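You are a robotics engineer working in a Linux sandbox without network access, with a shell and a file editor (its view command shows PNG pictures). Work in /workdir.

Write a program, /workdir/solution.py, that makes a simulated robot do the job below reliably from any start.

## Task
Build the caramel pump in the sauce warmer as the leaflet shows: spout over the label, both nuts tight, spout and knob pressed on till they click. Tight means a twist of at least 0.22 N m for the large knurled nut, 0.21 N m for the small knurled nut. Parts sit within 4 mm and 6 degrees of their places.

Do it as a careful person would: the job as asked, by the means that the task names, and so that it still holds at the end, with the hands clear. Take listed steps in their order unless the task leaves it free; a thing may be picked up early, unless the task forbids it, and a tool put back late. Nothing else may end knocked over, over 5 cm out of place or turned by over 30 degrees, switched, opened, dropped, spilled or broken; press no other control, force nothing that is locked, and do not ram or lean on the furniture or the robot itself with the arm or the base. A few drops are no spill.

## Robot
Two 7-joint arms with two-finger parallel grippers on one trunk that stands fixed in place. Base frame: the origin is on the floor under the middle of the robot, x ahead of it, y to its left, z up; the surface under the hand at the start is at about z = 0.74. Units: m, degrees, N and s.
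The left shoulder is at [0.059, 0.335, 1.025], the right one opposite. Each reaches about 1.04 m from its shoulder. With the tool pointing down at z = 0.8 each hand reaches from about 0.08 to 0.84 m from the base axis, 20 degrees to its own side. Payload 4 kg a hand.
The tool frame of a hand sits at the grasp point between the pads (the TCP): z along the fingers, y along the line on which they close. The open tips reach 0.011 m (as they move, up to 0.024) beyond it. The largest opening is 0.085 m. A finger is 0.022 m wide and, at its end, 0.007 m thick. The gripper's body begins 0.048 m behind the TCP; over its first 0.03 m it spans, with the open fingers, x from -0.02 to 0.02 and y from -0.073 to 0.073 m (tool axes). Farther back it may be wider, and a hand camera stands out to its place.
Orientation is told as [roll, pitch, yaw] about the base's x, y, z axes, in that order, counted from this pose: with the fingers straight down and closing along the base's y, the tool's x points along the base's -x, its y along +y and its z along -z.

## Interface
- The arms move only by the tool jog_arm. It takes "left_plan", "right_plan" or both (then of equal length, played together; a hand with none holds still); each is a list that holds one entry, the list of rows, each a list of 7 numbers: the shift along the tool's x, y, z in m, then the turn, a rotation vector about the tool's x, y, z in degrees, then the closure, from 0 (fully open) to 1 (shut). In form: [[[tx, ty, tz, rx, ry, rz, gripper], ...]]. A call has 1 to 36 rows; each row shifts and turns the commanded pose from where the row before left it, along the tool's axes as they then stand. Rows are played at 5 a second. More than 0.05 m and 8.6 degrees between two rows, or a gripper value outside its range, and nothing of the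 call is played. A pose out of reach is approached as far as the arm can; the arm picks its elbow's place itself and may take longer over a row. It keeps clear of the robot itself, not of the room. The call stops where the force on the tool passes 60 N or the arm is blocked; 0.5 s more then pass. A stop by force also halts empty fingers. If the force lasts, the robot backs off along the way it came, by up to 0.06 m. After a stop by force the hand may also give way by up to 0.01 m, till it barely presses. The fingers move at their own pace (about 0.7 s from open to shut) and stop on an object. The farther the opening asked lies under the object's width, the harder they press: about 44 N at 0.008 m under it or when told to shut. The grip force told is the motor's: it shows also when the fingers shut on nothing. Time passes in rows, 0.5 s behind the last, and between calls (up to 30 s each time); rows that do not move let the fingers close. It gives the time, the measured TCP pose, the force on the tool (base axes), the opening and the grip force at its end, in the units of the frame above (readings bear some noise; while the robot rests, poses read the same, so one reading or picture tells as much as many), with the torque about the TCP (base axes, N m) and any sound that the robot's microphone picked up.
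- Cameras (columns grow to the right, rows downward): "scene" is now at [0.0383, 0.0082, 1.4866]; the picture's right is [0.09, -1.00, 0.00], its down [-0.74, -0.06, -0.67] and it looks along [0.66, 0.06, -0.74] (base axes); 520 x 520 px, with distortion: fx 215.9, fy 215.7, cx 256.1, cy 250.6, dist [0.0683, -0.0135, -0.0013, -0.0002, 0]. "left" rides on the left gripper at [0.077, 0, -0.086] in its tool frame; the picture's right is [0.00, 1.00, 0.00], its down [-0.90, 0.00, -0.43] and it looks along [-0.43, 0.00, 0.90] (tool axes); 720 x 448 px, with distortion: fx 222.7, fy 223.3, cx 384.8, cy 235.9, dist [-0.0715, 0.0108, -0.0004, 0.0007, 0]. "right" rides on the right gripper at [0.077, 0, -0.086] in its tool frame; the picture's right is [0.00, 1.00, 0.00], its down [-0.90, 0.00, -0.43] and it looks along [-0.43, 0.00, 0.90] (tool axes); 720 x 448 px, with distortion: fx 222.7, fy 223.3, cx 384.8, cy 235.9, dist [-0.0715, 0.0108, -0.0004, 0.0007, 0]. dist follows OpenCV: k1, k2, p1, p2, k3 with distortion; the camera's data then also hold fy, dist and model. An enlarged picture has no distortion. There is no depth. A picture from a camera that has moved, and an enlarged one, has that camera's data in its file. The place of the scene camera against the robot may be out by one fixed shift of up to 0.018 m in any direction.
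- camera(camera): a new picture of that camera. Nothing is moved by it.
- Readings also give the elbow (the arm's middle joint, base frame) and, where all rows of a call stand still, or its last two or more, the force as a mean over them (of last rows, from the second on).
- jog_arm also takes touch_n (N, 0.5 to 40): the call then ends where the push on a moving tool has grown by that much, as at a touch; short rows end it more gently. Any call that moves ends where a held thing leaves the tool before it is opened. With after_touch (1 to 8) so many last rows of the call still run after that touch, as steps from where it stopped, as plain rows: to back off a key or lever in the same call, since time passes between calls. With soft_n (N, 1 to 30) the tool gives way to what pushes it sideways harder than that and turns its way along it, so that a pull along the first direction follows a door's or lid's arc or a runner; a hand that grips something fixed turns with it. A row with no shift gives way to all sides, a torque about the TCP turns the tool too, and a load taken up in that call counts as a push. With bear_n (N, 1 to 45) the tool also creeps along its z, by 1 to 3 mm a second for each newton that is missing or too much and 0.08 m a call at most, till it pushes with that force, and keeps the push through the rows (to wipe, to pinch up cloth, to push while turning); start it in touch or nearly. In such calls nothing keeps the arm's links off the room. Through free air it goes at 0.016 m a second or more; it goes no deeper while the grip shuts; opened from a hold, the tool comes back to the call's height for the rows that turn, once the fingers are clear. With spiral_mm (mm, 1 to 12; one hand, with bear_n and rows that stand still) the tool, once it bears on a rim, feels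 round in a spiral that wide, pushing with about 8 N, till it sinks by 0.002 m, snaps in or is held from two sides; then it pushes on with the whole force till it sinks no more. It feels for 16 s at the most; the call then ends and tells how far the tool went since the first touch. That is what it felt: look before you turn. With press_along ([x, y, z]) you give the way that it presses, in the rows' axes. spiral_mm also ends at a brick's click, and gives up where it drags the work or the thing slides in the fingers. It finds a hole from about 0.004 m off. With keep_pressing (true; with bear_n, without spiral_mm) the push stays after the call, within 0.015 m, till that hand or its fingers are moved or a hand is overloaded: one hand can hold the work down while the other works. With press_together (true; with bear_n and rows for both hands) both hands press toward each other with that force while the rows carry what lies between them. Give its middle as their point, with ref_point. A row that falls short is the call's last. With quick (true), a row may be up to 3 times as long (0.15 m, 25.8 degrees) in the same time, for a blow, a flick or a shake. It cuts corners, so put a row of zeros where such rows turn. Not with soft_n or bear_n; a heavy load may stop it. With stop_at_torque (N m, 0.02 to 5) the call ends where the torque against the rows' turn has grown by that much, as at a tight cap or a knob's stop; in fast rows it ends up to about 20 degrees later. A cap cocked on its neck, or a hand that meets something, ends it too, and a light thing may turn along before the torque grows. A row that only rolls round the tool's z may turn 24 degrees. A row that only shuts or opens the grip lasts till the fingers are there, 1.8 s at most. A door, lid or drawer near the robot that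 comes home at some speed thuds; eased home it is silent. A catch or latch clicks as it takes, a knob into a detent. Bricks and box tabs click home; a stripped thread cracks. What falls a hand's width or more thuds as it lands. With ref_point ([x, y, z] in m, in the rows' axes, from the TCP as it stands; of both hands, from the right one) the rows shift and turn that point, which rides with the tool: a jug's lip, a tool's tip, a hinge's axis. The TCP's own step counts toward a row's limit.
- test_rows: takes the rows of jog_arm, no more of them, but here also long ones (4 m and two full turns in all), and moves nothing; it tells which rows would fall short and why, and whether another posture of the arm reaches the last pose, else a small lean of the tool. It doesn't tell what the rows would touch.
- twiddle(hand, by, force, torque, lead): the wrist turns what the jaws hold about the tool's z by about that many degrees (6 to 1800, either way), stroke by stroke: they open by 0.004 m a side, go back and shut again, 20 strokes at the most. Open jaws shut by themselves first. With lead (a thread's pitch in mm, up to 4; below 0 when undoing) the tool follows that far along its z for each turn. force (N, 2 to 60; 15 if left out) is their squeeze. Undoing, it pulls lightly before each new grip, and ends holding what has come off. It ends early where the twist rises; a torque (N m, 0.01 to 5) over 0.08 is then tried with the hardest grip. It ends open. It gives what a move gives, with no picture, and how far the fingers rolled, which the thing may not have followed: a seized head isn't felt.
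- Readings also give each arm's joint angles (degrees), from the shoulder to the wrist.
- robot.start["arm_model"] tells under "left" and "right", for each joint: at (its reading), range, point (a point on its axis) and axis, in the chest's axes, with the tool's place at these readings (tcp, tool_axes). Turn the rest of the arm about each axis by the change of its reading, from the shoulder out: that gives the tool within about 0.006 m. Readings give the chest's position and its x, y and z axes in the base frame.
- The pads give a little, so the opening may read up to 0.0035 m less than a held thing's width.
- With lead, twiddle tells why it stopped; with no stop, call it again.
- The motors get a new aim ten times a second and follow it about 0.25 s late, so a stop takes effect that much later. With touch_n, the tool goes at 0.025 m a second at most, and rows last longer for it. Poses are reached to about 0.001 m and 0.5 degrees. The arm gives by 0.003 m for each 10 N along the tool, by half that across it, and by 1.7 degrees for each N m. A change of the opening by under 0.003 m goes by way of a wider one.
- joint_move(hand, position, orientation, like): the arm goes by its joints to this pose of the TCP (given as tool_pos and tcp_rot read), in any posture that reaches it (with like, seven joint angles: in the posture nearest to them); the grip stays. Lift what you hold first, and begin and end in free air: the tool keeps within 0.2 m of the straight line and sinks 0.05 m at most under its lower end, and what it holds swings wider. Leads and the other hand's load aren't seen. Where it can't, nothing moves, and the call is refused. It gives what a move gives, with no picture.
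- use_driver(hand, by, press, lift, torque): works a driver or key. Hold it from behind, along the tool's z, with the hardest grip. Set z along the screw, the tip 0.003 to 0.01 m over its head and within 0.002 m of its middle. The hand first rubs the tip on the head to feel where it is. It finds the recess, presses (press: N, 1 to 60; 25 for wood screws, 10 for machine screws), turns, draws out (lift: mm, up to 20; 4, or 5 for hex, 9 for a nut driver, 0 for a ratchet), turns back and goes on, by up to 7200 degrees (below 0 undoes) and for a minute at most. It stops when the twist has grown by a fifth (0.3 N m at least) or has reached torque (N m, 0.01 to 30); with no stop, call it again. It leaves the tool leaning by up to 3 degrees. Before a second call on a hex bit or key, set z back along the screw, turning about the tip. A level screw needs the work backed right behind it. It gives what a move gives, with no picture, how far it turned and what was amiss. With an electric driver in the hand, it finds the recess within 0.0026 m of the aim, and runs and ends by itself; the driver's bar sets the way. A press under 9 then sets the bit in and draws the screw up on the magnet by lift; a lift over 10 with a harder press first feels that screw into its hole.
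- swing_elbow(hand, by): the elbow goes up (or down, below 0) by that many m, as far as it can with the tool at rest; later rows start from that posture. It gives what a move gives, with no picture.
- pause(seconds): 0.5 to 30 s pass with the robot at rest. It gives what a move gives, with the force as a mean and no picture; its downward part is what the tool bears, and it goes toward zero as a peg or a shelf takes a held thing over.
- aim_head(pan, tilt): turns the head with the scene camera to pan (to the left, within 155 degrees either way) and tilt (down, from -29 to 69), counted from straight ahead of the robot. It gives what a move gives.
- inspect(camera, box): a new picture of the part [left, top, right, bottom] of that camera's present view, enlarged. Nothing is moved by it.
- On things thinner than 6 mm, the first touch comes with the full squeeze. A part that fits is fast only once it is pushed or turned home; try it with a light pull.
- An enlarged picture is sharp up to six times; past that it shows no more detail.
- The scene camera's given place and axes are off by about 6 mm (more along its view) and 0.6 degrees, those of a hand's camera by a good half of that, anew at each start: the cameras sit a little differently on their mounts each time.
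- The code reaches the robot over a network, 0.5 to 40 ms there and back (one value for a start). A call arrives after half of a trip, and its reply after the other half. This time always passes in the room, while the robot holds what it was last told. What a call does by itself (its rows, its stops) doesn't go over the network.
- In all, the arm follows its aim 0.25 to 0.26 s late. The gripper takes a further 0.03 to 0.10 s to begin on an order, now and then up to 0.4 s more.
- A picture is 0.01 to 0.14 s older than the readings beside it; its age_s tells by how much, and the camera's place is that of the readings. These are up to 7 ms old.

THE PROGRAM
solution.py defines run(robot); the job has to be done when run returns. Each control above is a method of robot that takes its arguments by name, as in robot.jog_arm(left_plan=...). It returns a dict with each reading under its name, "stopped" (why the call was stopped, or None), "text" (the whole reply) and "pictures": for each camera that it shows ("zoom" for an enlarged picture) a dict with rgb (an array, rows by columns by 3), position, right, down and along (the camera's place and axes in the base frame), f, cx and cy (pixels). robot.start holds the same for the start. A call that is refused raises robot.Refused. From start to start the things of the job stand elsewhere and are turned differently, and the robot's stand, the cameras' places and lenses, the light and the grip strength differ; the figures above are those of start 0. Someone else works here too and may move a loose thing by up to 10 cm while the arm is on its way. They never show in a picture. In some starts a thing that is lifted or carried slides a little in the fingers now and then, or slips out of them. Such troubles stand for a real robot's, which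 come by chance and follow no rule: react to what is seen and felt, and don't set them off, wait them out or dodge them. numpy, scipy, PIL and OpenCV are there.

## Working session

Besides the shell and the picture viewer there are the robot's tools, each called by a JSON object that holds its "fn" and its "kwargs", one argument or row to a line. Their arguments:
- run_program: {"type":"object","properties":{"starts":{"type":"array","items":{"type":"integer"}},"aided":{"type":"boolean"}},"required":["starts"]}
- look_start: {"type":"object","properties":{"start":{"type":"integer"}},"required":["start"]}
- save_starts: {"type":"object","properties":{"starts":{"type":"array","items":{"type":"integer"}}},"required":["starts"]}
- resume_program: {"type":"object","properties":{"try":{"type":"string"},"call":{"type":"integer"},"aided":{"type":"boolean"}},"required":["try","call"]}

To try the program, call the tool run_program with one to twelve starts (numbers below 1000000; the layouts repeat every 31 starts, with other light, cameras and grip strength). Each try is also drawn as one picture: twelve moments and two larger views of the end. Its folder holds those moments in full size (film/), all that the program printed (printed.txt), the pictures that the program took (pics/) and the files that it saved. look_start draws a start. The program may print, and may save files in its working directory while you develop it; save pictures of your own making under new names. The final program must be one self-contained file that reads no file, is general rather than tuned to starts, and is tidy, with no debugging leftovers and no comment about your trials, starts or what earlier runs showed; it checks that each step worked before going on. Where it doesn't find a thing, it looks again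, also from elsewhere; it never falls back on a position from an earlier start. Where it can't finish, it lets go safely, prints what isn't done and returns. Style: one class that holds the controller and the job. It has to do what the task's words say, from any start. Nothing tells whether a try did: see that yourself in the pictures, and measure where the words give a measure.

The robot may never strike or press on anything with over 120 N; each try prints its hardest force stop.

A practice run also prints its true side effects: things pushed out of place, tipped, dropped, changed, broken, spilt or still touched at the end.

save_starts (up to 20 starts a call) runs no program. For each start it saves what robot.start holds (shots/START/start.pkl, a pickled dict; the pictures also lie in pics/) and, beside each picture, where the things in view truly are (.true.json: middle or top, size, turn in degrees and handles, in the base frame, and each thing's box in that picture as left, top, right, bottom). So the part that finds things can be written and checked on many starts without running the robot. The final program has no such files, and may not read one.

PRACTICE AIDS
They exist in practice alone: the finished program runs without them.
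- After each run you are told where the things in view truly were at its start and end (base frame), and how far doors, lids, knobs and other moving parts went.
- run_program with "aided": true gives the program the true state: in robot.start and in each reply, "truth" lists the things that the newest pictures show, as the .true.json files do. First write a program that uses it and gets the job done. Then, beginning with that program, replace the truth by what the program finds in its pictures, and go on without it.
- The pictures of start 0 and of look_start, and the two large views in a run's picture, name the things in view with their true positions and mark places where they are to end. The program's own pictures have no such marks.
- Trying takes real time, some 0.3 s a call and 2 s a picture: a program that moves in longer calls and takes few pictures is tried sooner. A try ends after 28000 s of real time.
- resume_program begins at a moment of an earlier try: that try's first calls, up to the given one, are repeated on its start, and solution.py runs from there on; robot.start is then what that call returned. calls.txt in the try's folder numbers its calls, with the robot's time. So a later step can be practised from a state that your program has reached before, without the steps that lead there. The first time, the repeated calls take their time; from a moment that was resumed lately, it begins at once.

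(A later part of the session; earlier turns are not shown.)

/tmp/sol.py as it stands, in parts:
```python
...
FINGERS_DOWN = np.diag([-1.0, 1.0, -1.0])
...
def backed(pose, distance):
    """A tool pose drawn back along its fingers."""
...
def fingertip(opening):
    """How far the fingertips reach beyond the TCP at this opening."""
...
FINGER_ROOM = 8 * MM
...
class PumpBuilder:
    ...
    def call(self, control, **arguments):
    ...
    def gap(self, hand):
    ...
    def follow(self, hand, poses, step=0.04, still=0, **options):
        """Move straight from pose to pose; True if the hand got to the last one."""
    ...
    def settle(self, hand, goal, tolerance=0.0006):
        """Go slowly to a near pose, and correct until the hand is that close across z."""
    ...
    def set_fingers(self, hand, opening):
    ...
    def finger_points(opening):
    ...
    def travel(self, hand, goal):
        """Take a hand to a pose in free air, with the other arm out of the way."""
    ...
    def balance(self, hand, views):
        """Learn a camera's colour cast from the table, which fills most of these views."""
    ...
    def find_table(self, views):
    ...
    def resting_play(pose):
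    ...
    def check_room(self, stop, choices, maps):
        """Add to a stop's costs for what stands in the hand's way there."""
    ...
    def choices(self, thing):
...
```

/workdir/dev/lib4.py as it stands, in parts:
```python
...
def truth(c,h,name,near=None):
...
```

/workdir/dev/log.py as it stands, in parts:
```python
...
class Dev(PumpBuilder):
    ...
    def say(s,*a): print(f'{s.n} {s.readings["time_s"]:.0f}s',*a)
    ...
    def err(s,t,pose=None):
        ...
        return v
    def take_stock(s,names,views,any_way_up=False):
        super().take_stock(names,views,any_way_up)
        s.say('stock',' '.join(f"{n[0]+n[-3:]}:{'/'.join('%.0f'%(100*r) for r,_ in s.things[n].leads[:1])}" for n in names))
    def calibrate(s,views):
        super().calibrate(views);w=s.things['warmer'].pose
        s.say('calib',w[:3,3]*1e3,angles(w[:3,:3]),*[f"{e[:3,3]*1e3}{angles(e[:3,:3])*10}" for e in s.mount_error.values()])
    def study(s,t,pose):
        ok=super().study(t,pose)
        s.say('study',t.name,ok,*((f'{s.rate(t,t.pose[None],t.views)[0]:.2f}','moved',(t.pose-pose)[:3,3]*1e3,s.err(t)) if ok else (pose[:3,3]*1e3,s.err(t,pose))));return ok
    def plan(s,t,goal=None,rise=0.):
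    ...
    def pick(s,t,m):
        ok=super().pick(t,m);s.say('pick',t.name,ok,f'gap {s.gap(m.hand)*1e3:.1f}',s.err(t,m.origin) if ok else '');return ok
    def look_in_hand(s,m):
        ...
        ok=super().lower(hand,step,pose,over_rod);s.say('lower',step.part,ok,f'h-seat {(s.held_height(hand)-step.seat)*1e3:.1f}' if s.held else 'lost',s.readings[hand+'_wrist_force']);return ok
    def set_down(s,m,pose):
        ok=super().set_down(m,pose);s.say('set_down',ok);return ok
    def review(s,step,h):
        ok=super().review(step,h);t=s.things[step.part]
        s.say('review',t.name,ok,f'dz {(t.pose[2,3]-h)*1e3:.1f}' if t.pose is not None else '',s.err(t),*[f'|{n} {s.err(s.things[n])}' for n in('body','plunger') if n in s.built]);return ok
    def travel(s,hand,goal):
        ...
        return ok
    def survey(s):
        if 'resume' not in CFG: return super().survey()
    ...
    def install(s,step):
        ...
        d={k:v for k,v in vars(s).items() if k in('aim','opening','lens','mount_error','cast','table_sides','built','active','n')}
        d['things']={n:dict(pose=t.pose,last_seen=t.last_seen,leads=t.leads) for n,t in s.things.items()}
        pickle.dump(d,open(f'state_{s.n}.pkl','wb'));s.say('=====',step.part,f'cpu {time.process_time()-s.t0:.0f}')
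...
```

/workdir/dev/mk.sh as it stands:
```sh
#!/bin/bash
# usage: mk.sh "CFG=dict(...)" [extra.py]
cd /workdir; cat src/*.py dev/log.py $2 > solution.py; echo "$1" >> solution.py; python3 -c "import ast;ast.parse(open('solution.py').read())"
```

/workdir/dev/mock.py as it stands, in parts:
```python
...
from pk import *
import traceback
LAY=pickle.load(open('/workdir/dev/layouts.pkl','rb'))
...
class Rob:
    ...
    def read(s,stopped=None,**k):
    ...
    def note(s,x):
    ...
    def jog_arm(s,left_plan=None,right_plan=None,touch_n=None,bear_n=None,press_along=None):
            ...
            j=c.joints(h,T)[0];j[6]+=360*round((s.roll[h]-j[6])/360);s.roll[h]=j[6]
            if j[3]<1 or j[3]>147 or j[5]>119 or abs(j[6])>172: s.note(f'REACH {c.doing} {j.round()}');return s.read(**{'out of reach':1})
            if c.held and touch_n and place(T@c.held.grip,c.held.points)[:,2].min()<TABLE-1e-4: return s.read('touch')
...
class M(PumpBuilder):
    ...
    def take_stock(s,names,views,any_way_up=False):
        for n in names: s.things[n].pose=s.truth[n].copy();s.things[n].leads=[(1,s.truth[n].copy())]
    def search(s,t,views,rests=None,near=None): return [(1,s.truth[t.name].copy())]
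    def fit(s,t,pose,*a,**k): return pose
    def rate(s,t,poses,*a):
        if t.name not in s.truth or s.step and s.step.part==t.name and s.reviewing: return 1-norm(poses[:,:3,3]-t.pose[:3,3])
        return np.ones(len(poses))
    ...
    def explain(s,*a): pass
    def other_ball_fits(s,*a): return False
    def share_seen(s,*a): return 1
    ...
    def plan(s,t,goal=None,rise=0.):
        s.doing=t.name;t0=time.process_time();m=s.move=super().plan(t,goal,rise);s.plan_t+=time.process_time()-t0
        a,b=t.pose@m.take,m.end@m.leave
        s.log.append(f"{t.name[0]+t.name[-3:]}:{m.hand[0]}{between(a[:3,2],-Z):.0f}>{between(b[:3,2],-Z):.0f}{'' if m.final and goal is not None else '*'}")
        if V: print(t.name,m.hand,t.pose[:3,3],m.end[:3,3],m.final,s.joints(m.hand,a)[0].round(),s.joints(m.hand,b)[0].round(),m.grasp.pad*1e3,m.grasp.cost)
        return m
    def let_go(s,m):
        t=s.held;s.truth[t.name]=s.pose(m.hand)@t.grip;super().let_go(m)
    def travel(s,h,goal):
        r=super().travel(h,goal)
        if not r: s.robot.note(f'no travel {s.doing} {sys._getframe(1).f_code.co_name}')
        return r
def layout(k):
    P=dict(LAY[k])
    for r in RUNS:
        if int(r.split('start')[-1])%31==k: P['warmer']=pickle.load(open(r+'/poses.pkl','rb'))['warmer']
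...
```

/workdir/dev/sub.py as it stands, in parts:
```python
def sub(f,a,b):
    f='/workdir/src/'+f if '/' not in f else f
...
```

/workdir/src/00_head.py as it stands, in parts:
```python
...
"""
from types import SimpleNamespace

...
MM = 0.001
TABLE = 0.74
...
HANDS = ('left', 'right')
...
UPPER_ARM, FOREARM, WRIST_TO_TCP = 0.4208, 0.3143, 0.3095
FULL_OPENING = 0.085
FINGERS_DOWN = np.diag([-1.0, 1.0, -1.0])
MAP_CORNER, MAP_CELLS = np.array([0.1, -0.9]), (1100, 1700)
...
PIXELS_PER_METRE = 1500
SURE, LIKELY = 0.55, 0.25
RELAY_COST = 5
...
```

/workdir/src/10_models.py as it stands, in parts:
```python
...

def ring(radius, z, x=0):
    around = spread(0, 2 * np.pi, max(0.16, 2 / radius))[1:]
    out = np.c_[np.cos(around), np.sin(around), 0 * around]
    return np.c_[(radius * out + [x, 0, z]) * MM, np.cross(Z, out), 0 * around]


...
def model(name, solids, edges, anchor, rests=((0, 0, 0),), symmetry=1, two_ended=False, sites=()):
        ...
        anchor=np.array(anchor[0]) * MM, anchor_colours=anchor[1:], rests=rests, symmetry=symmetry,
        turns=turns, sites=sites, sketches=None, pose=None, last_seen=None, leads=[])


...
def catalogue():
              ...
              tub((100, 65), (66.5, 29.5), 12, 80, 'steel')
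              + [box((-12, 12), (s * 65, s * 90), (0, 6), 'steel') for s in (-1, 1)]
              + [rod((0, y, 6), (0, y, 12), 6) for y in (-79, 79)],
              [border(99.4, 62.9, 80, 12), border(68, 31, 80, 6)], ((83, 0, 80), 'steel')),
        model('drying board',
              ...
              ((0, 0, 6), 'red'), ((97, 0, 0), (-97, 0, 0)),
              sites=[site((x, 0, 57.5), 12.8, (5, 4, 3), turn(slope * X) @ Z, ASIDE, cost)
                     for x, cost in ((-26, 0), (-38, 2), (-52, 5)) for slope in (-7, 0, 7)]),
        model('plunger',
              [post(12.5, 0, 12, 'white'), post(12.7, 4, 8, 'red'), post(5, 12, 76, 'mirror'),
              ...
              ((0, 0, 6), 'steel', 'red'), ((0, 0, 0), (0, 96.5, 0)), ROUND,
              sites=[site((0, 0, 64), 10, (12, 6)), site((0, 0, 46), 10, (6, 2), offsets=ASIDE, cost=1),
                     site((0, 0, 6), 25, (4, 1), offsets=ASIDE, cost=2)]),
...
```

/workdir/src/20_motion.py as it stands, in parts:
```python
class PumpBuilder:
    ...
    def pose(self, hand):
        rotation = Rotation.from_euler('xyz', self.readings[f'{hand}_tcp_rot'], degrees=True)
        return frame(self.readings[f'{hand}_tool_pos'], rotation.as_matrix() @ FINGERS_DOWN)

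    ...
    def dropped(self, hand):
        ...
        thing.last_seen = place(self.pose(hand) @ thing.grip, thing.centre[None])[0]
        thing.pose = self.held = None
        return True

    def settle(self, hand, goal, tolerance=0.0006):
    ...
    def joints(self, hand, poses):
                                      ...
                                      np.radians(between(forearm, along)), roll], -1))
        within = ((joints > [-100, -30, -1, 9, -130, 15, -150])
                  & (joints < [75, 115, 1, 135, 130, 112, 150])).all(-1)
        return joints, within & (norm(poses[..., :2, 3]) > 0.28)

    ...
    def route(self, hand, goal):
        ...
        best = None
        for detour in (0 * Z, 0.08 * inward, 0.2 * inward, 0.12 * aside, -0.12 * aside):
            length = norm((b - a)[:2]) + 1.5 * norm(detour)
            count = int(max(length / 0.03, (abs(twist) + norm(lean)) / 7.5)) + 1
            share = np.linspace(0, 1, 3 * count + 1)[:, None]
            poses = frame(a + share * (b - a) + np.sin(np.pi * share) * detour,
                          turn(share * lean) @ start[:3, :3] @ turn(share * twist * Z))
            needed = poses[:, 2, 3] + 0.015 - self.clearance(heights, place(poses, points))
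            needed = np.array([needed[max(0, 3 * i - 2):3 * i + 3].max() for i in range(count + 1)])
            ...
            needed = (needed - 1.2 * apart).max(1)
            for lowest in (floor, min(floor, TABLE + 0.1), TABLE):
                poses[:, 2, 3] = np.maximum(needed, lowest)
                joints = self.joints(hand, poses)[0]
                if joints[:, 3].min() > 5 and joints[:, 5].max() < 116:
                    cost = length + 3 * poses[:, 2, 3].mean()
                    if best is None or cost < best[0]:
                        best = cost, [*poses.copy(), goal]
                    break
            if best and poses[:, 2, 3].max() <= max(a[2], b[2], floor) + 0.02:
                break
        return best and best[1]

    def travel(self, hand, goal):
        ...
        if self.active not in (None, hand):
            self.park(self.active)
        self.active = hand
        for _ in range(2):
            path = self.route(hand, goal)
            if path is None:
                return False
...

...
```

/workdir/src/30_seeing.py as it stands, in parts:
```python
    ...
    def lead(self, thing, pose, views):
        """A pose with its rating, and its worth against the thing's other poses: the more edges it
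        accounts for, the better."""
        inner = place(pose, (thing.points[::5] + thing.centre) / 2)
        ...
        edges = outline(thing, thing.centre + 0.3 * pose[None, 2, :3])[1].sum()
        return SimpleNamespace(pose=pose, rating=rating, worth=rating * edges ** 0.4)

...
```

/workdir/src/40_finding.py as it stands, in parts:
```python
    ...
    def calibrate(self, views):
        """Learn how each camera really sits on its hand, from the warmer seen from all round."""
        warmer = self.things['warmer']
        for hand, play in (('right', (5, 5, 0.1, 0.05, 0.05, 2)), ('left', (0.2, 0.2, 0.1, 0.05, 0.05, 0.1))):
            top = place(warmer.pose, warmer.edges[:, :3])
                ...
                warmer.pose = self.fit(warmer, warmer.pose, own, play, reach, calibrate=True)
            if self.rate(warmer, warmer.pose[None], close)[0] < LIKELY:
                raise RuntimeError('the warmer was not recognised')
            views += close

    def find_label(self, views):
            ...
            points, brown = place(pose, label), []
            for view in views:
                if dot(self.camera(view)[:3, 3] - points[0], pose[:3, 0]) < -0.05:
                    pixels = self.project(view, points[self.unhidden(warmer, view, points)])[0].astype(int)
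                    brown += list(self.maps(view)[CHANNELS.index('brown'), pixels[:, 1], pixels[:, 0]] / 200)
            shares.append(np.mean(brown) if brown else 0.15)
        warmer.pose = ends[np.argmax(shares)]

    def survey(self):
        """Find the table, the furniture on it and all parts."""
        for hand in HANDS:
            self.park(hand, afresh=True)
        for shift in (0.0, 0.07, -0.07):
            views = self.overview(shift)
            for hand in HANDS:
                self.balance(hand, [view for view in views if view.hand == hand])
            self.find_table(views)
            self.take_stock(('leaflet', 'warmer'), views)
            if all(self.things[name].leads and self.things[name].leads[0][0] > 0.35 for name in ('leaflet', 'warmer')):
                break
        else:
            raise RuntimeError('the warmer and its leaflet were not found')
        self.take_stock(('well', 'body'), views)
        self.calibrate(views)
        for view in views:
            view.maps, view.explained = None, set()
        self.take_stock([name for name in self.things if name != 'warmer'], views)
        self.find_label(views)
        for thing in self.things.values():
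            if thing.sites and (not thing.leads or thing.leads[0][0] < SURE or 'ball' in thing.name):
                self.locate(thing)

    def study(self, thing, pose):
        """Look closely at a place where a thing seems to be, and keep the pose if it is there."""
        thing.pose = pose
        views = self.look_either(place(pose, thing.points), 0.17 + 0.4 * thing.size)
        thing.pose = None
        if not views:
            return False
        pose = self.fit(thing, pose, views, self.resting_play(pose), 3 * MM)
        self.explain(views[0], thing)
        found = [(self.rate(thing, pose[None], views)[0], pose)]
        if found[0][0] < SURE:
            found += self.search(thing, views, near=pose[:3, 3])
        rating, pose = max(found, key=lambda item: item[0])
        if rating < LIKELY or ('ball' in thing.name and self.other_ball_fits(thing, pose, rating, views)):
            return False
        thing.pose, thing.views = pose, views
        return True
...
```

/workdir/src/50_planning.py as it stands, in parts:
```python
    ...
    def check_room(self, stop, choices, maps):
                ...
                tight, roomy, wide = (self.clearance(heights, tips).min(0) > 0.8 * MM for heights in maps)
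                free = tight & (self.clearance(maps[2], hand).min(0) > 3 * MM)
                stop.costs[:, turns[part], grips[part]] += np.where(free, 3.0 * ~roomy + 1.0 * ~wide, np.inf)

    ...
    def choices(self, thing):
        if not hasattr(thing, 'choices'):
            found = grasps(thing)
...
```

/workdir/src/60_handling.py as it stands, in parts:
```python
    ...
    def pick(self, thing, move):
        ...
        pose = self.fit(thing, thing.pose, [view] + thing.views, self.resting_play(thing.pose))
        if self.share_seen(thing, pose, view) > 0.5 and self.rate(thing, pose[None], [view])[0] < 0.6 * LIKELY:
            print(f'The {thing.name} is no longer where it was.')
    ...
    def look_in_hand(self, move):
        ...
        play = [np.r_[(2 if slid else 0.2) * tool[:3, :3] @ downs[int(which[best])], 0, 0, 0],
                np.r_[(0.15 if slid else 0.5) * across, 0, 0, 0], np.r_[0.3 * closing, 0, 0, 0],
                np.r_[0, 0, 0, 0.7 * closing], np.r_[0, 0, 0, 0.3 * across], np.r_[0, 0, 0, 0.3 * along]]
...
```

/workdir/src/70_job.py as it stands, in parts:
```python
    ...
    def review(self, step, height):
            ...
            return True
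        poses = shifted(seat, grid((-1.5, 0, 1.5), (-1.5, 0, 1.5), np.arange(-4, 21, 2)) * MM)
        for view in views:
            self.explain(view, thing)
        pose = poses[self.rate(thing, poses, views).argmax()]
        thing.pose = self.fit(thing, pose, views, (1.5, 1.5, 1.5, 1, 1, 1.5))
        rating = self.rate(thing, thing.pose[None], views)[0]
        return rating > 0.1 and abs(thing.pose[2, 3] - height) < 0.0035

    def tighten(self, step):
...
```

```bash
cd /workdir/dev && python3 - <<'E'
from sub import sub
sub('10_models.py','''def ring(radius, z, x=0):''','''def ring(radius, z, x=0, y=0):''')
sub('10_models.py','''(radius * out + [x, 0, z])''','''(radius * out + [x, y, z])''')
sub('10_models.py','''              + [box((-12, 12), (s * 65, s * 90), (0, 6), 'steel') for s in (-1, 1)]
              + [rod((0, y, 6), (0, y, 12), 6) for y in (-79, 79)],
              [border(99.4, 62.9, 80, 12), border(68, 31, 80, 6)], ((83, 0, 80), 'steel')),''','''              + [box((-11, 11), (s * 65, s * 87), (0, 8), 'steel') for s in (-1, 1)]
              + [rod((0, y, 8), (0, y, 10.5), 4.5) for y in (-77, 77)],
              [border(99.4, 62.9, 80, 12), border(68, 31, 80, 6), *(ring(4.3, 10.5, 0, y) for y in (-77, 77))],
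              ((83, 0, 80), 'steel')),''')
sub('30_seeing.py','''        """A pose with its rating, and its worth against the thing's other poses: the more edges it
        accounts for, the better."""''','''        """A pose with its rating, and its worth against the thing's other poses: more if it
        accounts for more edges, less if it is perched high up."""''')
sub('30_seeing.py','''        return SimpleNamespace(pose=pose, rating=rating, worth=rating * edges ** 0.4)''','''        perched = place(pose, thing.points)[:, 2].min() > TABLE + 0.015
        return SimpleNamespace(pose=pose, rating=rating, worth=rating * edges ** 0.4 * (0.6 if perched else 1))''')
sub('10_models.py','''              sites=[site((x, 0, 57.5), 12.8, (5, 4, 3), turn(slope * X) @ Z, ASIDE, cost)
                     for x, cost in ((-26, 0), (-38, 2), (-52, 5)) for slope in (-7, 0, 7)]),''','''              sites=[site((x, 0, 57.5), 12.8, (5, 4, 3), turn(slope * X) @ Z, ASIDE, cost)
                     for x, cost in ((-26, 0), (-38, 2), (-52, 5)) for slope in (-7, 0, 7)]
              + [site((0, 0, 38), 12.8, (5, 3), turn(slope * Z) @ X, cost=8) for slope in (-12, 0, 12)]),''')
sub('10_models.py','''              sites=[site((0, 0, 64), 10, (12, 6)), site((0, 0, 46), 10, (6, 2), offsets=ASIDE, cost=1),''','''              sites=[site((0, 0, 66), 10, (12, 6, 3.5, 2), offsets=ASIDE),
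                     site((0, 0, 46), 10, (6, 4, 2), offsets=ASIDE, cost=1),''')
sub('50_planning.py','''                free = tight & (self.clearance(maps[2], hand).min(0) > 3 * MM)
                stop.costs[:, turns[part], grips[part]] += np.where(free, 3.0 * ~roomy + 1.0 * ~wide, np.inf)''','''                free, easy = (self.clearance(heights, hand).min(0) > 3 * MM for heights in maps[1:])
                stop.costs[:, turns[part], grips[part]] += np.where(
                    tight & free, 3.0 * ~roomy + 1.0 * ~wide + 3.0 * ~easy, np.inf)''')
sub('20_motion.py','''        for detour in (0 * Z, 0.08 * inward, 0.2 * inward, 0.12 * aside, -0.12 * aside):
            length = norm((b - a)[:2]) + 1.5 * norm(detour)
            count = int(max(length / 0.03, (abs(twist) + norm(lean)) / 7.5)) + 1
            share = np.linspace(0, 1, 3 * count + 1)[:, None]
            poses = frame(a + share * (b - a) + np.sin(np.pi * share) * detour,
                          turn(share * lean) @ start[:3, :3] @ turn(share * twist * Z))
''','''        detours = 0 * Z, 0.08 * inward, -0.1 * inward, 0.2 * inward, 0.12 * aside, -0.12 * aside
        for detour, pace in product(detours, (0, 0.9, -0.9)):
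            length = norm((b - a)[:2]) + 1.5 * norm(detour)
            count = int(max(length / 0.03, (abs(twist) + norm(lean)) / 7.5)) + 1
            share = np.linspace(0, 1, 3 * count + 1)[:, None]
            leaned = share + pace * share * (1 - share)
            poses = frame(a + share * (b - a) + np.sin(np.pi * share) * detour,
                          turn(leaned * lean) @ start[:3, :3] @ turn(share * twist * Z))
''')
sub('20_motion.py','''            for lowest in (floor, min(floor, TABLE + 0.1), TABLE):
                poses[:, 2, 3] = np.maximum(needed, lowest)
                joints = self.joints(hand, poses)[0]
                if joints[:, 3].min() > 5 and joints[:, 5].max() < 116:
                    cost = length + 3 * poses[:, 2, 3].mean()
                    if best is None or cost < best[0]:
                        best = cost, [*poses.copy(), goal]
                    break
            if best and poses[:, 2, 3].max() <= max(a[2], b[2], floor) + 0.02:
                break
        return best and best[1]
''','''            for rank, lowest in enumerate((floor, max(a[2], b[2]), min(floor, TABLE + 0.1), TABLE)):
                poses[:, 2, 3] = np.maximum(needed, lowest)
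                joints = self.joints(hand, poses)[0]
                if joints[:, 3].min() > 5 and joints[:, 5].max() < 116:
                    awkward = np.maximum(JOINT_LIMITS[0] - joints, joints - JOINT_LIMITS[1]).clip(0).max()
                    climb = max(0, needed.max() - max(a[2], b[2], floor))
                    cost = 1.5 * norm(detour) + 0.01 * abs(pace) + 0.02 * (rank + awkward) + 2 * climb
                    if best is None or cost < best[0]:
                        best = cost, [*poses.copy(), goal]
            if best and best[0] < 0.05 + 1.5 * norm(detour):
                break
        return best and best[1]
''')
sub('20_motion.py','''        within = ((joints > [-100, -30, -1, 9, -130, 15, -150])
                  & (joints < [75, 115, 1, 135, 130, 112, 150])).all(-1)
''','''        within = ((joints > JOINT_LIMITS[0]) & (joints < JOINT_LIMITS[1])).all(-1)
''')
sub('00_head.py','''FULL_OPENING = 0.085
''','''JOINT_LIMITS = np.array([[-100, -30, -1, 9, -130, 15, -150], [75, 115, 1, 135, 130, 112, 150]])
FULL_OPENING = 0.085
''')
sub('00_head.py','''from types import''','''from itertools import product
from types import''')
sub('20_motion.py','''            self.park(self.active)
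        self.active = hand
''','''            self.park(self.active)
        if not self.held and self.readings[f'{hand}_joint angles'][5] < -5:
            self.park(hand, afresh=True)
        self.active = hand
''')
sub('20_motion.py','''        rotation = Rotation.from_euler''','''        rotation = Rotation.from_euler''')
s=open('mock.py').read()
s=s.replace("leads=[(1,s.truth[n].copy())]","leads=s.search(s.things[n],0)").replace("return [(1,s.truth[t.name].copy())]","return [s.lead(t,s.truth[t.name].copy(),0)]\n    def lead(s,t,p,v): return SimpleNamespace(pose=p,rating=1,worth=1)\n    def leaning(s,t,p,v): return s.lead(t,p,v)")
s=s.replace("import traceback","import traceback,warnings;warnings.simplefilter('ignore')")
open('mock.py','w').write(s)
E
grep -n "def study" -B3 -A3 ../src/40_finding.py | head -5
```

```text
112-            if thing.sites and (not thing.leads or thing.leads[0][0] < SURE or 'ball' in thing.name):
113-                self.locate(thing)
114-
115:    def study(self, thing, pose):
116-        """Look closely at a place where a thing seems to be, and keep the pose if it is there."""
```

```bash
cd /workdir/dev && python3 - <<'E'
from sub import sub
s=open('/workdir/src/40_finding.py').read()
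a=s.index('    def take_stock');b=s.index('    def calibrate')
s=s[:a]+'''    def take_stock(self, names, views):
        """Search the views for each of these things in turn; True if all of them are plain."""
        ratings = []
        for name in names:
            self.things[name].pose = None
        for thing in (self.things[name] for name in names):
            for rests in (thing.rests if thing.may_lie else thing.rests[:1], thing.rests):
                thing.leads = self.search(thing, views, rests)
                thing.rating = thing.leads[0].rating if thing.leads else 0
                if thing.rating > SURE or len(rests) == len(thing.rests):
                    break
            thing.pose = thing.leads[0].pose if thing.leads else None
            ratings.append(thing.rating)
        return min(ratings) > LIKELY

'''+s[b:]
a=s.index('    def survey')
s=s[:a]+'''    def survey(self):
        """Find the table, the furniture on it and all parts."""
        for hand in HANDS:
            self.park(hand, afresh=True)
        for shift in (0.0, 0.07, -0.07):
            views = self.overview(shift)
            for hand in HANDS:
                self.balance(hand, [view for view in views if view.hand == hand])
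            self.find_table(views)
            if self.take_stock(('leaflet', 'warmer'), views):
                break
        else:
            raise RuntimeError('the warmer and its leaflet were not found')
        self.take_stock(('well', 'body'), views)
        close = self.calibrate(views)
        self.find_label(views + close)
        for view in views:
            view.maps, view.explained = None, set()
        self.take_stock([name for name in self.things if name != 'warmer'], views)
        for thing in self.things.values():
            if thing.sites and (thing.rating < SURE or 'ball' in thing.name):
                self.locate(thing)

    def study(self, thing, pose):
        """Look closely at a place where a thing seems to be; the lead that this gives, if any."""
        for _ in range(2):
            thing.pose, points = pose, place(pose, thing.points)
            views = self.look_either(points, 0.17 + 0.4 * thing.size)
            if not views:
                return None
            self.explain(views[0], thing)
            best = self.lead(thing, self.fit(thing, pose, views, self.resting_play(pose), 3 * MM), views)
            if best.rating < SURE or thing.dropped:
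                best = max([best, *self.search(thing, views, near=pose[:3, 3])], key=lambda lead: lead.worth)
            pose = best.pose
            if best.rating < FAINT or norm(place(pose, thing.points).mean(0) - points.mean(0)) < 0.015:
                break
        if best.rating < FAINT or ('ball' in thing.name and self.is_other_ball(thing, pose, views)):
            return None
        thing.pose, points = pose, place(pose, thing.points)
        around = -self.clearance(self.height_map(0.1 * thing.size, [thing.name]), points * [1, 1, 0])
        if thing.name not in ('small ball', 'large ball') and (
                max(around, points[:, 2].min()) > TABLE + 0.004 or best.rating < LIKELY):
            views += self.look_either(points, 0.17 + 0.4 * thing.size, 30, 60)
            self.explain(views[-1], thing)
            best = self.lead(thing, self.fit(thing, pose, views, self.resting_play(pose)), views)
            tilted = self.leaning(thing, pose, views)
            best = tilted if tilted.rating > 1.12 * best.rating else best
        best.views = views
        return best

    def is_other_ball(self, thing, pose, views):
        """Whether the ball in view is the other one, in which case the two change places."""
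        balls = self.things['large ball'], self.things['small ball']
        other = balls[thing is balls[0]]
        if other.name in self.built:
            return False
        before, other.pose, thing.pose = other.pose, None, None
        self.explain(views[0], thing)
        poses = [self.fit(ball, pose, views, self.resting_play(pose)) for ball in balls]
        large, small = (self.rate(ball, pose[None], views)[0] for ball, pose in zip(balls, poses))
        mistaken = (large > 0.86 * small) != (thing is balls[0]) and max(large, small) > LIKELY
        other.pose = poses[thing is balls[0]] if mistaken else before
        if mistaken and before is not None:
            thing.leads.insert(0, SimpleNamespace(pose=before, rating=LIKELY))
        return mistaken

    def clues(self, thing):
        """Poses at which to look for a thing: where it was, near there, and then anywhere."""
        if thing.pose is not None:
            thing.last_seen = place(thing.pose, thing.centre[None])[0]
            yield thing.pose
        if thing.last_seen is not None:
            area = thing.last_seen * [1, 1, 0] + grid((-0.13, 0.13), (-0.13, 0.13), [TABLE])
            views = self.look_either(area, 0.4)
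            thing.leads = self.search(thing, views)[:2] + thing.leads
        for shift in (None, 0.07, -0.07):
            if shift:
                loose = [name for name in self.things if name not in ('warmer', 'leaflet', *self.built)]
                self.take_stock(loose, self.overview(shift))
            for _ in range(min(len(thing.leads), 6)):
                lead = thing.leads.pop(0)
                if lead.rating > FAINT:
                    yield lead.pose

    def locate(self, thing):
        """Make sure of where a loose thing lies. A doubtful sighting counts only when no better
        one turns up."""
        tried, best = [], None
        for pose in self.clues(thing):
            centre = place(pose, thing.centre[None])[0]
            if all(norm(centre - earlier) > 0.008 for earlier in tried):
                tried.append(centre)
                lead, thing.pose = self.study(thing, pose), None
                if lead and (best is None or lead.rating > best.rating):
                    best = lead
                if best and best.rating > thing.enough:
                    break
        if best is None:
            thing.pose = None
            raise RuntimeError(f'the {thing.name} was not found')
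        thing.pose, thing.views, thing.leads, thing.dropped = best.pose, best.views, [], False
        thing.enough = min(LIKELY, 0.8 * best.rating)
'''
s=s.replace('''        warmer = self.things['warmer']
        for hand, play''','''        warmer, taken = self.things['warmer'], []
        for hand, play''').replace('''            views += close
''','''            taken += close
        return taken
''').replace("warmer.pose[None], close)[0] < LIKELY","warmer.pose[None], close)[0] < 0.25")
s=s.replace('''from the warmer seen from all round."""''','''from the warmer seen from all round, and
        return these close views."""''')
open('/workdir/src/40_finding.py','w').write(s)
sub('00_head.py','SURE, LIKELY = 0.55, 0.25','SURE, LIKELY, FAINT = 0.55, 0.38, 0.15')
sub('10_models.py',"turns=turns, sites=sites, sketches=None, pose=None, last_seen=None, leads=[])","""turns=turns, sites=sites, sketches=None, choices=None, pose=None, last_seen=None, leads=[],
        enough=LIKELY, dropped=False, may_lie=name in ('spout', 'plunger', 'spring'))""")
sub('50_planning.py',"if not hasattr(thing, 'choices'):","if thing.choices is None:")
sub('20_motion.py',"        thing.pose = self.held = None\n","        thing.pose = self.held = None\n        thing.dropped = thing.may_lie = True\n")
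sub('60_handling.py',"[0] < 0.6 * LIKELY:","[0] < FAINT:")
sub('60_handling.py',"(0.15 if slid else 0.5) * across","(0.3 if slid else 0.8) * across")
sub('70_job.py','''        poses = shifted(seat, grid((-1.5, 0, 1.5), (-1.5, 0, 1.5), np.arange(-4, 21, 2)) * MM)
        for view in views:
            self.explain(view, thing)
        pose = poses[self.rate(thing, poses, views).argmax()]
        thing.pose = self.fit(thing, pose, views, (1.5, 1.5, 1.5, 1, 1, 1.5))
        rating = self.rate(thing, thing.pose[None], views)[0]
        return rating > 0.1 and abs(thing.pose[2, 3] - height) < 0.0035
''','''        for view in views:
            self.explain(view, thing)
        poses = np.array([self.fit(thing, shifted(seat, rise * MM * Z), views, (1.5, 1.5, 0.1, 0.1, 0.1, 1.5))
                          for rise in (0, 5, 9, 13, 17, 22)])
        ratings = self.rate(thing, poses, views) * [1.15, 1, 1, 1, 1, 1]
        thing.pose = poses[ratings.argmax()]
        return ratings.argmax() == 0 and ratings[0] > 0.1
''')
sub('/workdir/dev/log.py','''    def take_stock(s,names,views,any_way_up=False):
        super().take_stock(names,views,any_way_up)
        s.say('stock',' '.join(f"{n[0]+n[-3:]}:{'/'.join('%.0f'%(100*r) for r,_ in s.things[n].leads[:1])}" for n in names))
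    def calibrate(s,views):
        super().calibrate(views);w''','''    def take_stock(s,names,views):
        ok=super().take_stock(names,views)
        if len(names)>2 or not ok: s.say('stock',' '.join(f"{n[0]+n[-3:]}:{100*s.things[n].rating:.0f}" for n in names))
        return ok
    def calibrate(s,views):
        out=super().calibrate(views);w''')
sub('/workdir/dev/log.py','''for e in s.mount_error.values()])
''','''for e in s.mount_error.values()]);return out
''')
sub('/workdir/dev/log.py','''(f'{s.rate(t,t.pose[None],t.views)[0]:.2f}','moved',(t.pose-pose)[:3,3]*1e3,s.err(t)) if ok''','''(f'{ok.rating:.2f} v{len(ok.views)} moved {norm(place(ok.pose-pose,t.centre[None])[0])*1e3:.0f}',s.err(t,ok.pose)) if ok''')
sub('/workdir/dev/log.py',"s.say('study',t.name,ok,","s.say('study',t.name,bool(ok),")
sub('/workdir/dev/log.py',"s.err(t,m.origin) if ok else ''","''")
sub('/workdir/dev/log.py',"""        ok=super().review(step,h);t=s.things[step.part]
""","""        s.last_ratings=0*Z;ok=super().review(step,h);t=s.things[step.part]
""")
sub('/workdir/dev/log.py',"""f'dz {(t.pose[2,3]-h)*1e3:.1f}' if t.pose is not None else ''""","""(s.last_ratings[:6]*100).round()""")
sub('/workdir/dev/log.py',"""    def set_down(""","""    def rate(s,*a):
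        s.last_ratings=super().rate(*a);return s.last_ratings
    def set_down(""")
sub('/workdir/dev/log.py',"dict(pose=t.pose,last_seen=t.last_seen,leads=t.leads)","{k:getattr(t,k) for k in('pose','last_seen','leads','enough','may_lie')}")
sub('/workdir/dev/mock.py',"def take_stock(s,names,views,any_way_up=False)","def take_stock(s,names,views)")
sub('/workdir/dev/mock.py',"other_ball_fits","is_other_ball")
sub('/workdir/dev/mock.py',"return 1-norm(poses[:,:3,3]-t.pose[:3,3])","return 1-norm(poses[:,:3,3]-poses[0,:3,3])")
E
(timeout 560 python3 mock.py 1 2 5 8 9 12 > /tmp/m1.txt 2>&1 &) ; timeout 560 python3 mock.py 13 16 19 20 29 30 > /tmp/m2.txt 2>&1; sleep 5; cat /tmp/m1.txt /tmp/m2.txt | cut -c1-420
```

```text
1 well:l20>20 body:r0>0 sall:r0>0 | 178s 71c 36p plan4s ['Stopped, as no grasp was found that takes the large ball to its place. Not done: large ball, spring, plunger, cover, small nut, large nut, spout, first collar, second collar, knob.'] 
2  | 87s 24c 21p plan0s ['Stopped, as no grasp was found that takes the large ball to its place. Not done: well, body, small ball, large ball, spring, plunger, cover, small nut, large nut, spout, first collar, second collar, knob.'] 
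5 well:l10>10 body:l30>30 sall:r0>0 lall:r10>10 sing:r15>75 pger:r10>10 cver:l10>10 snut:r0>0 lnut:r10>10 sout:r0>0* sout:l7>90 flar:r10>10 slar:r20>20 knob:r10>10 | 775s 259c 95p plan23s  ['REACH cover [ 11.  11.   0. 138. -21.   3. 190.]', 'REACH spout [ 13.   3.   0. 140. -14.   7. 172.]']
8 well:l20>20 body:l15>15 sall:r0>0 lall:r10>10 sing:r40>50 pger:r10>10 cver:l10>10 snut:r30>30 lnut:r10>10 sout:r14>14* sout:l7>90 flar:r10>10 slar:r10>10 knob:r10>10 | 769s 257c 94p plan23s  
9 well:r0>0 body:r15>15 sall:r0>0 lall:r0>0 sing:r0>0 pger:r10>10 cver:r0>0 snut:r0>0 lnut:r0>0 sout:r0>0* sout:l7>90 flar:r0>0 slar:r0>0 knob:r10>10 | 735s 255c 93p plan23s  
12 well:l0>0 body:l0>0 | 149s 55c 31p plan2s ['Stopped, as no grasp was found that takes the small ball to its place. Not done: small ball, large ball, spring, plunger, cover, small nut, large nut, spout, first collar, second collar, knob.'] 
13 well:l0>0 body:l0>0 sall:r10>10 lall:l20>20 sing:l0>0 pger:l0>0 cver:l0>0 snut:l10>10 lnut:r20>20 | 643s 188c 73p plan16s ['Stopped, as no grasp was found that takes the spout to its place. Not done: spout, first collar, second collar, knob.'] 
16 well:l0>0 body:l15>15 sall:r0>0 lall:r0>0 sing:r0>0 pger:r0>0 cver:l0>0 snut:r0>0 lnut:r0>0 sout:r0>0* sout:l7>90 flar:r0>0 | 687s 225c 83p plan22s ['Stopped, as no grasp was found that takes the second collar to its place. Not done: second collar, knob.'] 
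19 well:l10>10 body:r15>15 sall:r0>0 lall:r10>10 sing:r40>50 pger:r10>10 cver:l10>10 snut:r0>0 lnut:r10>10 sout:r14>14* sout:l7>90 flar:r10>10 slar:r10>10 knob:r10>10 | 750s 256c 92p plan22s  ['REACH cover [ 11.  11.   0. 138. -21.   3. 190.]', 'REACH spout [ 13.   3.   0. 140. -14.   7. 172.]']
20 well:l10>10 body:r30>30 sall:r0>0 lall:l10>10 sing:r20>20 | 249s 104c 47p plan6s ['Stopped, as no grasp was found that takes the plunger to its place. Not done: plunger, cover, small nut, large nut, spout, first collar, second collar, knob.'] 
29 well:l0>0 body:l15>15 sall:r0>0 lall:r0>0 sing:r0>0 pger:r16>90 cver:l0>0 snut:r0>0 lnut:r10>10 sout:r0>0* sout:l7>90 flar:r0>0 slar:r0>0 knob:r0>0 | 745s 255c 92p plan26s  
30 well:l0>0 body:l15>15 sall:r0>0 lall:r10>10 sing:r40>50 pger:r30>30 cver:l0>0 snut:r0>0 lnut:r0>0 sout:r0>0* sout:l7>90 flar:r0>0 slar:r0>0 knob:r10>10 | 755s 256c 93p plan23s  
```

```bash
cd /workdir/dev && python3 - <<'E'
from sub import sub
sub('/workdir/dev/mock.py','''        s.doing=t.name;t0=time.process_time();m=s.move=super().plan(t,goal,rise);s.plan_t+=time.process_time()-t0
''','''        s.doing=t.name;t0=time.process_time()
        try: m=s.move=super().plan(t,goal,rise)
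        except RuntimeError:
            ch=s.choices(t);maps=[s.height_map(m*MM,[t.name]) for m in(1,3,7)]
            for nm,p,r in(('start',t.pose,.05),('goal',goal,rise)):
                if p is None: continue
                st=s.stop(t,ch,p,r);i,j=np.nonzero(np.isfinite(st.costs).any(0));T=st.tools[i,j];n0=len(i);o=[]
                if n0:
                    w=ch.widths[j].min();F=s.finger_points(w+FINGER_ROOM)
                    for TT in(T,backed(T,ch.approaches[j])): o+=[s.clearance(maps[0],place(TT,F))>.8*MM,s.clearance(maps[1],place(TT,s.hand_points))>3*MM]
                s.check_room(st,ch,maps);print('DIAG',t.name,nm,n0,[int(x.sum()) for x in o],np.isfinite(st.costs).sum((1,2)))
            raise
        s.plan_t+=time.process_time()-t0
''')
sub('/workdir/dev/mock.py',"s.note(f'REACH {c.doing} {j.round()}')","s.note(f'REACH {c.doing} {h} {j.round()} {sys._getframe(4).f_code.co_name} {sys._getframe(5).f_code.co_name} {T[:3,3]}')")
E
(timeout 560 python3 mock.py 1 2 5 12 > /tmp/m1.txt 2>&1 &) ; timeout 560 python3 mock.py 13 16 20 > /tmp/m2.txt 2>&1; sleep 5; cat /tmp/m1.txt /tmp/m2.txt | sed 's/.*plan[0-9]*s//; s/Stopped[^]]*//' | cut -c1-420
```

```text
 ['DIAG large ball start 933 [0, 88, 144, 453] [0 0]', 'DIAG large ball goal 2091 [983, 1964, 2026, 2030] [283 835]', '] 
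 ['DIAG large ball start 1842 [0, 553, 62, 1341] [0 0]', '] 
  ['REACH cover left [ 11.  11.   0. 138. -21.   3. 190.] travel park [0.44 0.25 0.89]', 'REACH spout left [ 13.   3.   0. 140. -14.   7. 172.] travel park [0.41 0.24 0.92]']
 ['DIAG small ball start 626 [10, 109, 298, 542] [0 0]', 'DIAG small ball goal 2732 [1194, 2717, 2732, 2711] [964 892]', '] 
 ['DIAG spout start 0 [] [0 0]', 'DIAG spout goal 1710 [1706, 1710, 1710, 1710] [954 752]', '] 
 ['DIAG second collar start 485 [0, 0, 12, 153] [0 0]', 'DIAG second collar goal 4078 [3718, 3651, 3904, 3862] [1787 2655]', '] 
 ['DIAG plunger start 240 [0, 32, 33, 179] [0 0]', 'DIAG plunger goal 5434 [4365, 5082, 5154, 5251] [2099 3001]', '] 
```

```bash
cd /workdir/dev && cat > x1.py <<'E'
def run(robot):
    sys.stdout=open('log.txt','w',buffering=1)
    c=Dev(robot);c.dump=open('views.pk','wb');c.trace=open('trace.txt','w',buffering=1)
    S=int(os.getcwd().split('start')[-1])
    for h in HANDS: c.park(h,afresh=True)
    h='right';B=np.array([.657,-.069,.761]);c.things['warmer'].pose=frame((.61,-.06,.74))
    for n,p in(('well',(.45,.15,.74)),('body',(.45,-.1,.80))): c.things[n].pose=frame(p)
    def ball():
        c.call('camera',camera=h);return [x['centre'] for x in c.truth if 'large valve' in x['name']]
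    for th,depth in {14:((15,1),(20,1),(24,0.5),(28,-0.5)),45:((22,1),(26,0),(30,-1))}[S]:
        R=turn(-th*Y)@turn(-90*Z)@FINGERS_DOWN;w=.018
        T=frame(B+[0,.004,0]-R[:,2]*(fingertip(w)-depth*MM),R)
        c.opening[h]=w+.006
        c.things['body'].pose=frame((.45,-.1,.80)) if th<16 or th==22 else None
        print(th,c.travel(h,backed(T,.09)),c.joints(h,T)[0].round());c.settle(h,backed(T,.085))
        ok=c.follow(h,[backed(T,.012)],step=.005,touch_n=3) and c.settle(h,backed(T,.01)) and c.follow(h,[T],step=.002,touch_n=3,still=1)
        e=np.linalg.inv(T)@c.pose(h);print('  reached',ok,e[:3,3]*1e3,c.readings[h+'_wrist_force'],ball())
        if ok:
            c.set_fingers(h,0.015);print('  gap',c.gap(h),c.readings[h+'_finger_force'])
            c.follow(h,[backed(T,.03)],step=.005,still=5);print('  lifted gap',c.gap(h),ball())
            if c.gap(h)>.016:
                c.set_fingers(h,0);c.follow(h,[backed(T,.1)],step=.01,still=15);print('  hard gap',c.gap(h),ball());return
        c.follow(h,[backed(T,.09)],step=.01)
E
./mk.sh "" dev/x1.py
```

```text
(no output)
```

{"fn": "run_program", "kwargs": {
  "starts": [14,45],
  "aided": true
}}

```text
start 14: the program ran to its end; ended at 73 s after 45 calls; force stops 0; side effects: none; picture: runs/022_start14/film.png
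truly, at the start (base frame, m): sauce well middle [0.394, -0.076, 0.787], turned -118.0 degrees; pump body middle [0.665, 0.231, 0.796], turned 166.0 degrees; large valve ball middle [0.657, -0.069, 0.761], turned 60.0 degrees; small valve ball middle [0.589, -0.231, 0.746], turned -99.0 degrees; pump spring middle [0.816, -0.297, 0.767], turned -176.0 degrees; pump plunger middle [0.789, -0.218, 0.784], turned -174.0 degrees; pump cover middle [0.487, 0.367, 0.745], turned -50.0 degrees; portion collar middle [0.429, -0.228, 0.746], turned -82.0 degrees; portion collar middle [0.753, -0.408, 0.746], turned -132.0 degrees; large knurled nut middle [0.859, -0.095, 0.749], turned -150.0 degrees; small knurled nut middle [0.593, -0.529, 0.749], turned -34.0 degrees; pump spout middle [0.692, -0.204, 0.749], turned -148.0 degrees; brown pump knob middle [0.641, -0.372, 0.752], turned 34.0 degrees; drying board middle [0.525, -0.325, 0.753], turned -90.0 degrees
truly, at the end (base frame, m): sauce well middle [0.394, -0.076, 0.787], turned -118.0 degrees; pump body middle [0.665, 0.231, 0.796], turned 166.0 degrees; large valve ball middle [0.618, -0.07, 0.761], turned 119.0 degrees; small valve ball middle [0.589, -0.231, 0.746], turned -99.0 degrees; pump spring middle [0.816, -0.297, 0.767], turned -176.0 degrees; pump plunger middle [0.789, -0.218, 0.784], turned -174.0 degrees; pump cover middle [0.487, 0.367, 0.745], turned -50.0 degrees; portion collar middle [0.429, -0.228, 0.746], turned -82.0 degrees; portion collar middle [0.753, -0.408, 0.746], turned -132.0 degrees; large knurled nut middle [0.859, -0.095, 0.749], turned -150.0 degrees; small knurled nut middle [0.593, -0.529, 0.749], turned -34.0 degrees; pump spout middle [0.692, -0.204, 0.749], turned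 -148.0 degrees; brown pump knob middle [0.641, -0.372, 0.752], turned 34.0 degrees; drying board middle [0.525, -0.325, 0.753], turned -90.0 degrees; leaflet middle [0.833, 0.205, 0.873], turned -86.0 degrees

start 45: the program ran to its end; ended at 55 s after 32 calls; force stops 0; side effects: cp large ball is still touched; picture: runs/022_start45/film.png
truly, at the start (base frame, m): sauce well middle [0.394, -0.076, 0.787], turned -118.0 degrees; pump body middle [0.665, 0.231, 0.796], turned 166.0 degrees; large valve ball middle [0.657, -0.069, 0.761], turned 60.0 degrees; small valve ball middle [0.589, -0.231, 0.746], turned -99.0 degrees; pump spring middle [0.816, -0.297, 0.767], turned -176.0 degrees; pump plunger middle [0.789, -0.218, 0.784], turned -174.0 degrees; pump cover middle [0.487, 0.366, 0.745], turned -50.0 degrees; portion collar middle [0.429, -0.228, 0.746], turned -82.0 degrees; portion collar middle [0.753, -0.408, 0.746], turned -132.0 degrees; large knurled nut middle [0.859, -0.095, 0.749], turned -150.0 degrees; small knurled nut middle [0.593, -0.529, 0.749], turned -34.0 degrees; pump spout middle [0.692, -0.204, 0.749], turned -148.0 degrees; brown pump knob middle [0.641, -0.373, 0.752], turned 34.0 degrees; drying board middle [0.525, -0.325, 0.753], turned -90.0 degrees; leaflet middle [0.833, 0.205, 0.873], turned -86.0 degrees
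truly, at the end (base frame, m): sauce well middle [0.394, -0.076, 0.787], turned -118.0 degrees; pump body middle [0.665, 0.231, 0.796], turned 166.0 degrees; large valve ball middle [0.615, -0.069, 0.851], turned 60.0 degrees; small valve ball middle [0.589, -0.231, 0.746], turned -99.0 degrees; pump spring middle [0.816, -0.297, 0.767], turned -176.0 degrees; pump plunger middle [0.789, -0.218, 0.784], turned -174.0 degrees; pump cover middle [0.487, 0.366, 0.745], turned -50.0 degrees; portion collar middle [0.429, -0.228, 0.746], turned -82.0 degrees; portion collar middle [0.753, -0.408, 0.746], turned -132.0 degrees; large knurled nut middle [0.859, -0.095, 0.749], turned -150.0 degrees; small knurled nut middle [0.593, -0.529, 0.749], turned -34.0 degrees; pump spout middle [0.692, -0.204, 0.749], turned -148.0 degrees; brown pump knob middle [0.641, -0.373, 0.752], turned 34.0 degrees; drying board middle [0.525, -0.325, 0.753], turned -90.0 degrees; leaflet middle [0.833, 0.205, 0.873], turned -86.0 degrees
```

```bash
cd /workdir/runs; cut -c1-200 022_start14/log.txt 022_start45/log.txt
```

```text
15 True [27. 52.  0. 77. 11. 38. 54.]
14 31s   ! jog_arm {'touch_n': 3} stopped in row 3 (right hand): the force on the tool changed by as much as was asked; the    run
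  reached False [ 0.3 -0.5 -8.6] [-0.6, -0.7, 0.7] [[0.657, -0.069, 0.761]]
20 True [29. 51.  0. 83. 19. 30. 46.]
28 49s   ! jog_arm {'touch_n': 3} stopped in row 5 (right hand): the force on the tool changed by as much as was asked; the    run
  reached False [ 0.8 -0.  -3.7] [0.4, -0.9, -0.3] [[0.657, -0.069, 0.761]]
24 True [30. 50.  0. 88. 30. 24. 35.]
  reached True [-0.1  0.3 -0.4] [-1.4, 0.1, 0.8] [[0.657, -0.069, 0.761]]
  gap 0.0168 6.4
  lifted gap 0.0168 [[0.646, -0.07, 0.787]]
43 68s   ! jog_arm {} stopped in row 1 (right hand): the held thing left the tool; the commanded pose is now the   set_fingers
  hard gap 0.0 [[0.618, -0.07, 0.761]]
22 True [29. 50.  0. 86. 24. 27. 41.]
15 32s   ! jog_arm {'touch_n': 3} stopped in row 6 (right hand): the force on the tool changed by as much as was asked; the    run
  reached False [-0.4  0.1 -1.7] [-0.8, -0.8, 0.5] [[0.657, -0.069, 0.761]]
26 True [30. 49.  0. 90. 37. 22. 27.]
  reached True [-1.1  0.6  0.3] [0.3, -0.1, 0.5] [[0.657, -0.069, 0.761]]
  gap 0.0171 4.2
  lifted gap 0.0171 [[0.644, -0.068, 0.787]]
  hard gap 0.0171 [[0.615, -0.069, 0.851]]
```

```bash
cd /workdir/dev && cat > x2.py <<'E'
def run(robot):
    sys.stdout=open('log.txt','w',buffering=1)
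    c=Dev(robot);c.dump=open('views.pk','wb');c.trace=open('trace.txt','w',buffering=1);c.say=lambda *a:0
    S=int(os.getcwd().split('start')[-1])
    for h in HANDS: c.park(h,afresh=True)
    h='left';c.things['warmer'].pose=frame((.61,-.06,.74))
    for n,p in(('well',(.394,-.076,.74)),('body',(.665,.231,.76))): c.things[n].pose=frame(p)
    w=.026;c.opening[h]=w;wall=-.06+.065
    R=turn((180 if S==14 else 90)*Z)@FINGERS_DOWN;y=wall+.03
    c.travel(h,frame((.55,y,.87),R));half=c.gap(h)/2;print('gap',c.gap(h))
    for d in(3,7,12,17,22,27,32,37,42,47,52,58,64,70,76):
        z=.82+fingertip(w)-d*MM
        c.follow(h,[frame((.55,y,z),R)],step=.005,touch_n=3,still=1)
        c.follow(h,[frame((.55,wall+.004,z),R)],step=.001,touch_n=2);p=c.pose(h)[:3,3]
        print(d,f'{(.82+fingertip(w)-p[2])*1e3:.1f} {(p[1]-wall-(half if S==14 else 0))*1e3:.1f}',c.readings[h+'_wrist_force'])
        y=p[1]+(.009 if S==14 else .008);c.follow(h,[frame((.55,y,z),R)],step=.005)
    c.follow(h,[frame((.55,y+.01,.9),R)])
E
./mk.sh "" dev/x2.py
```

```text
(no output)
```

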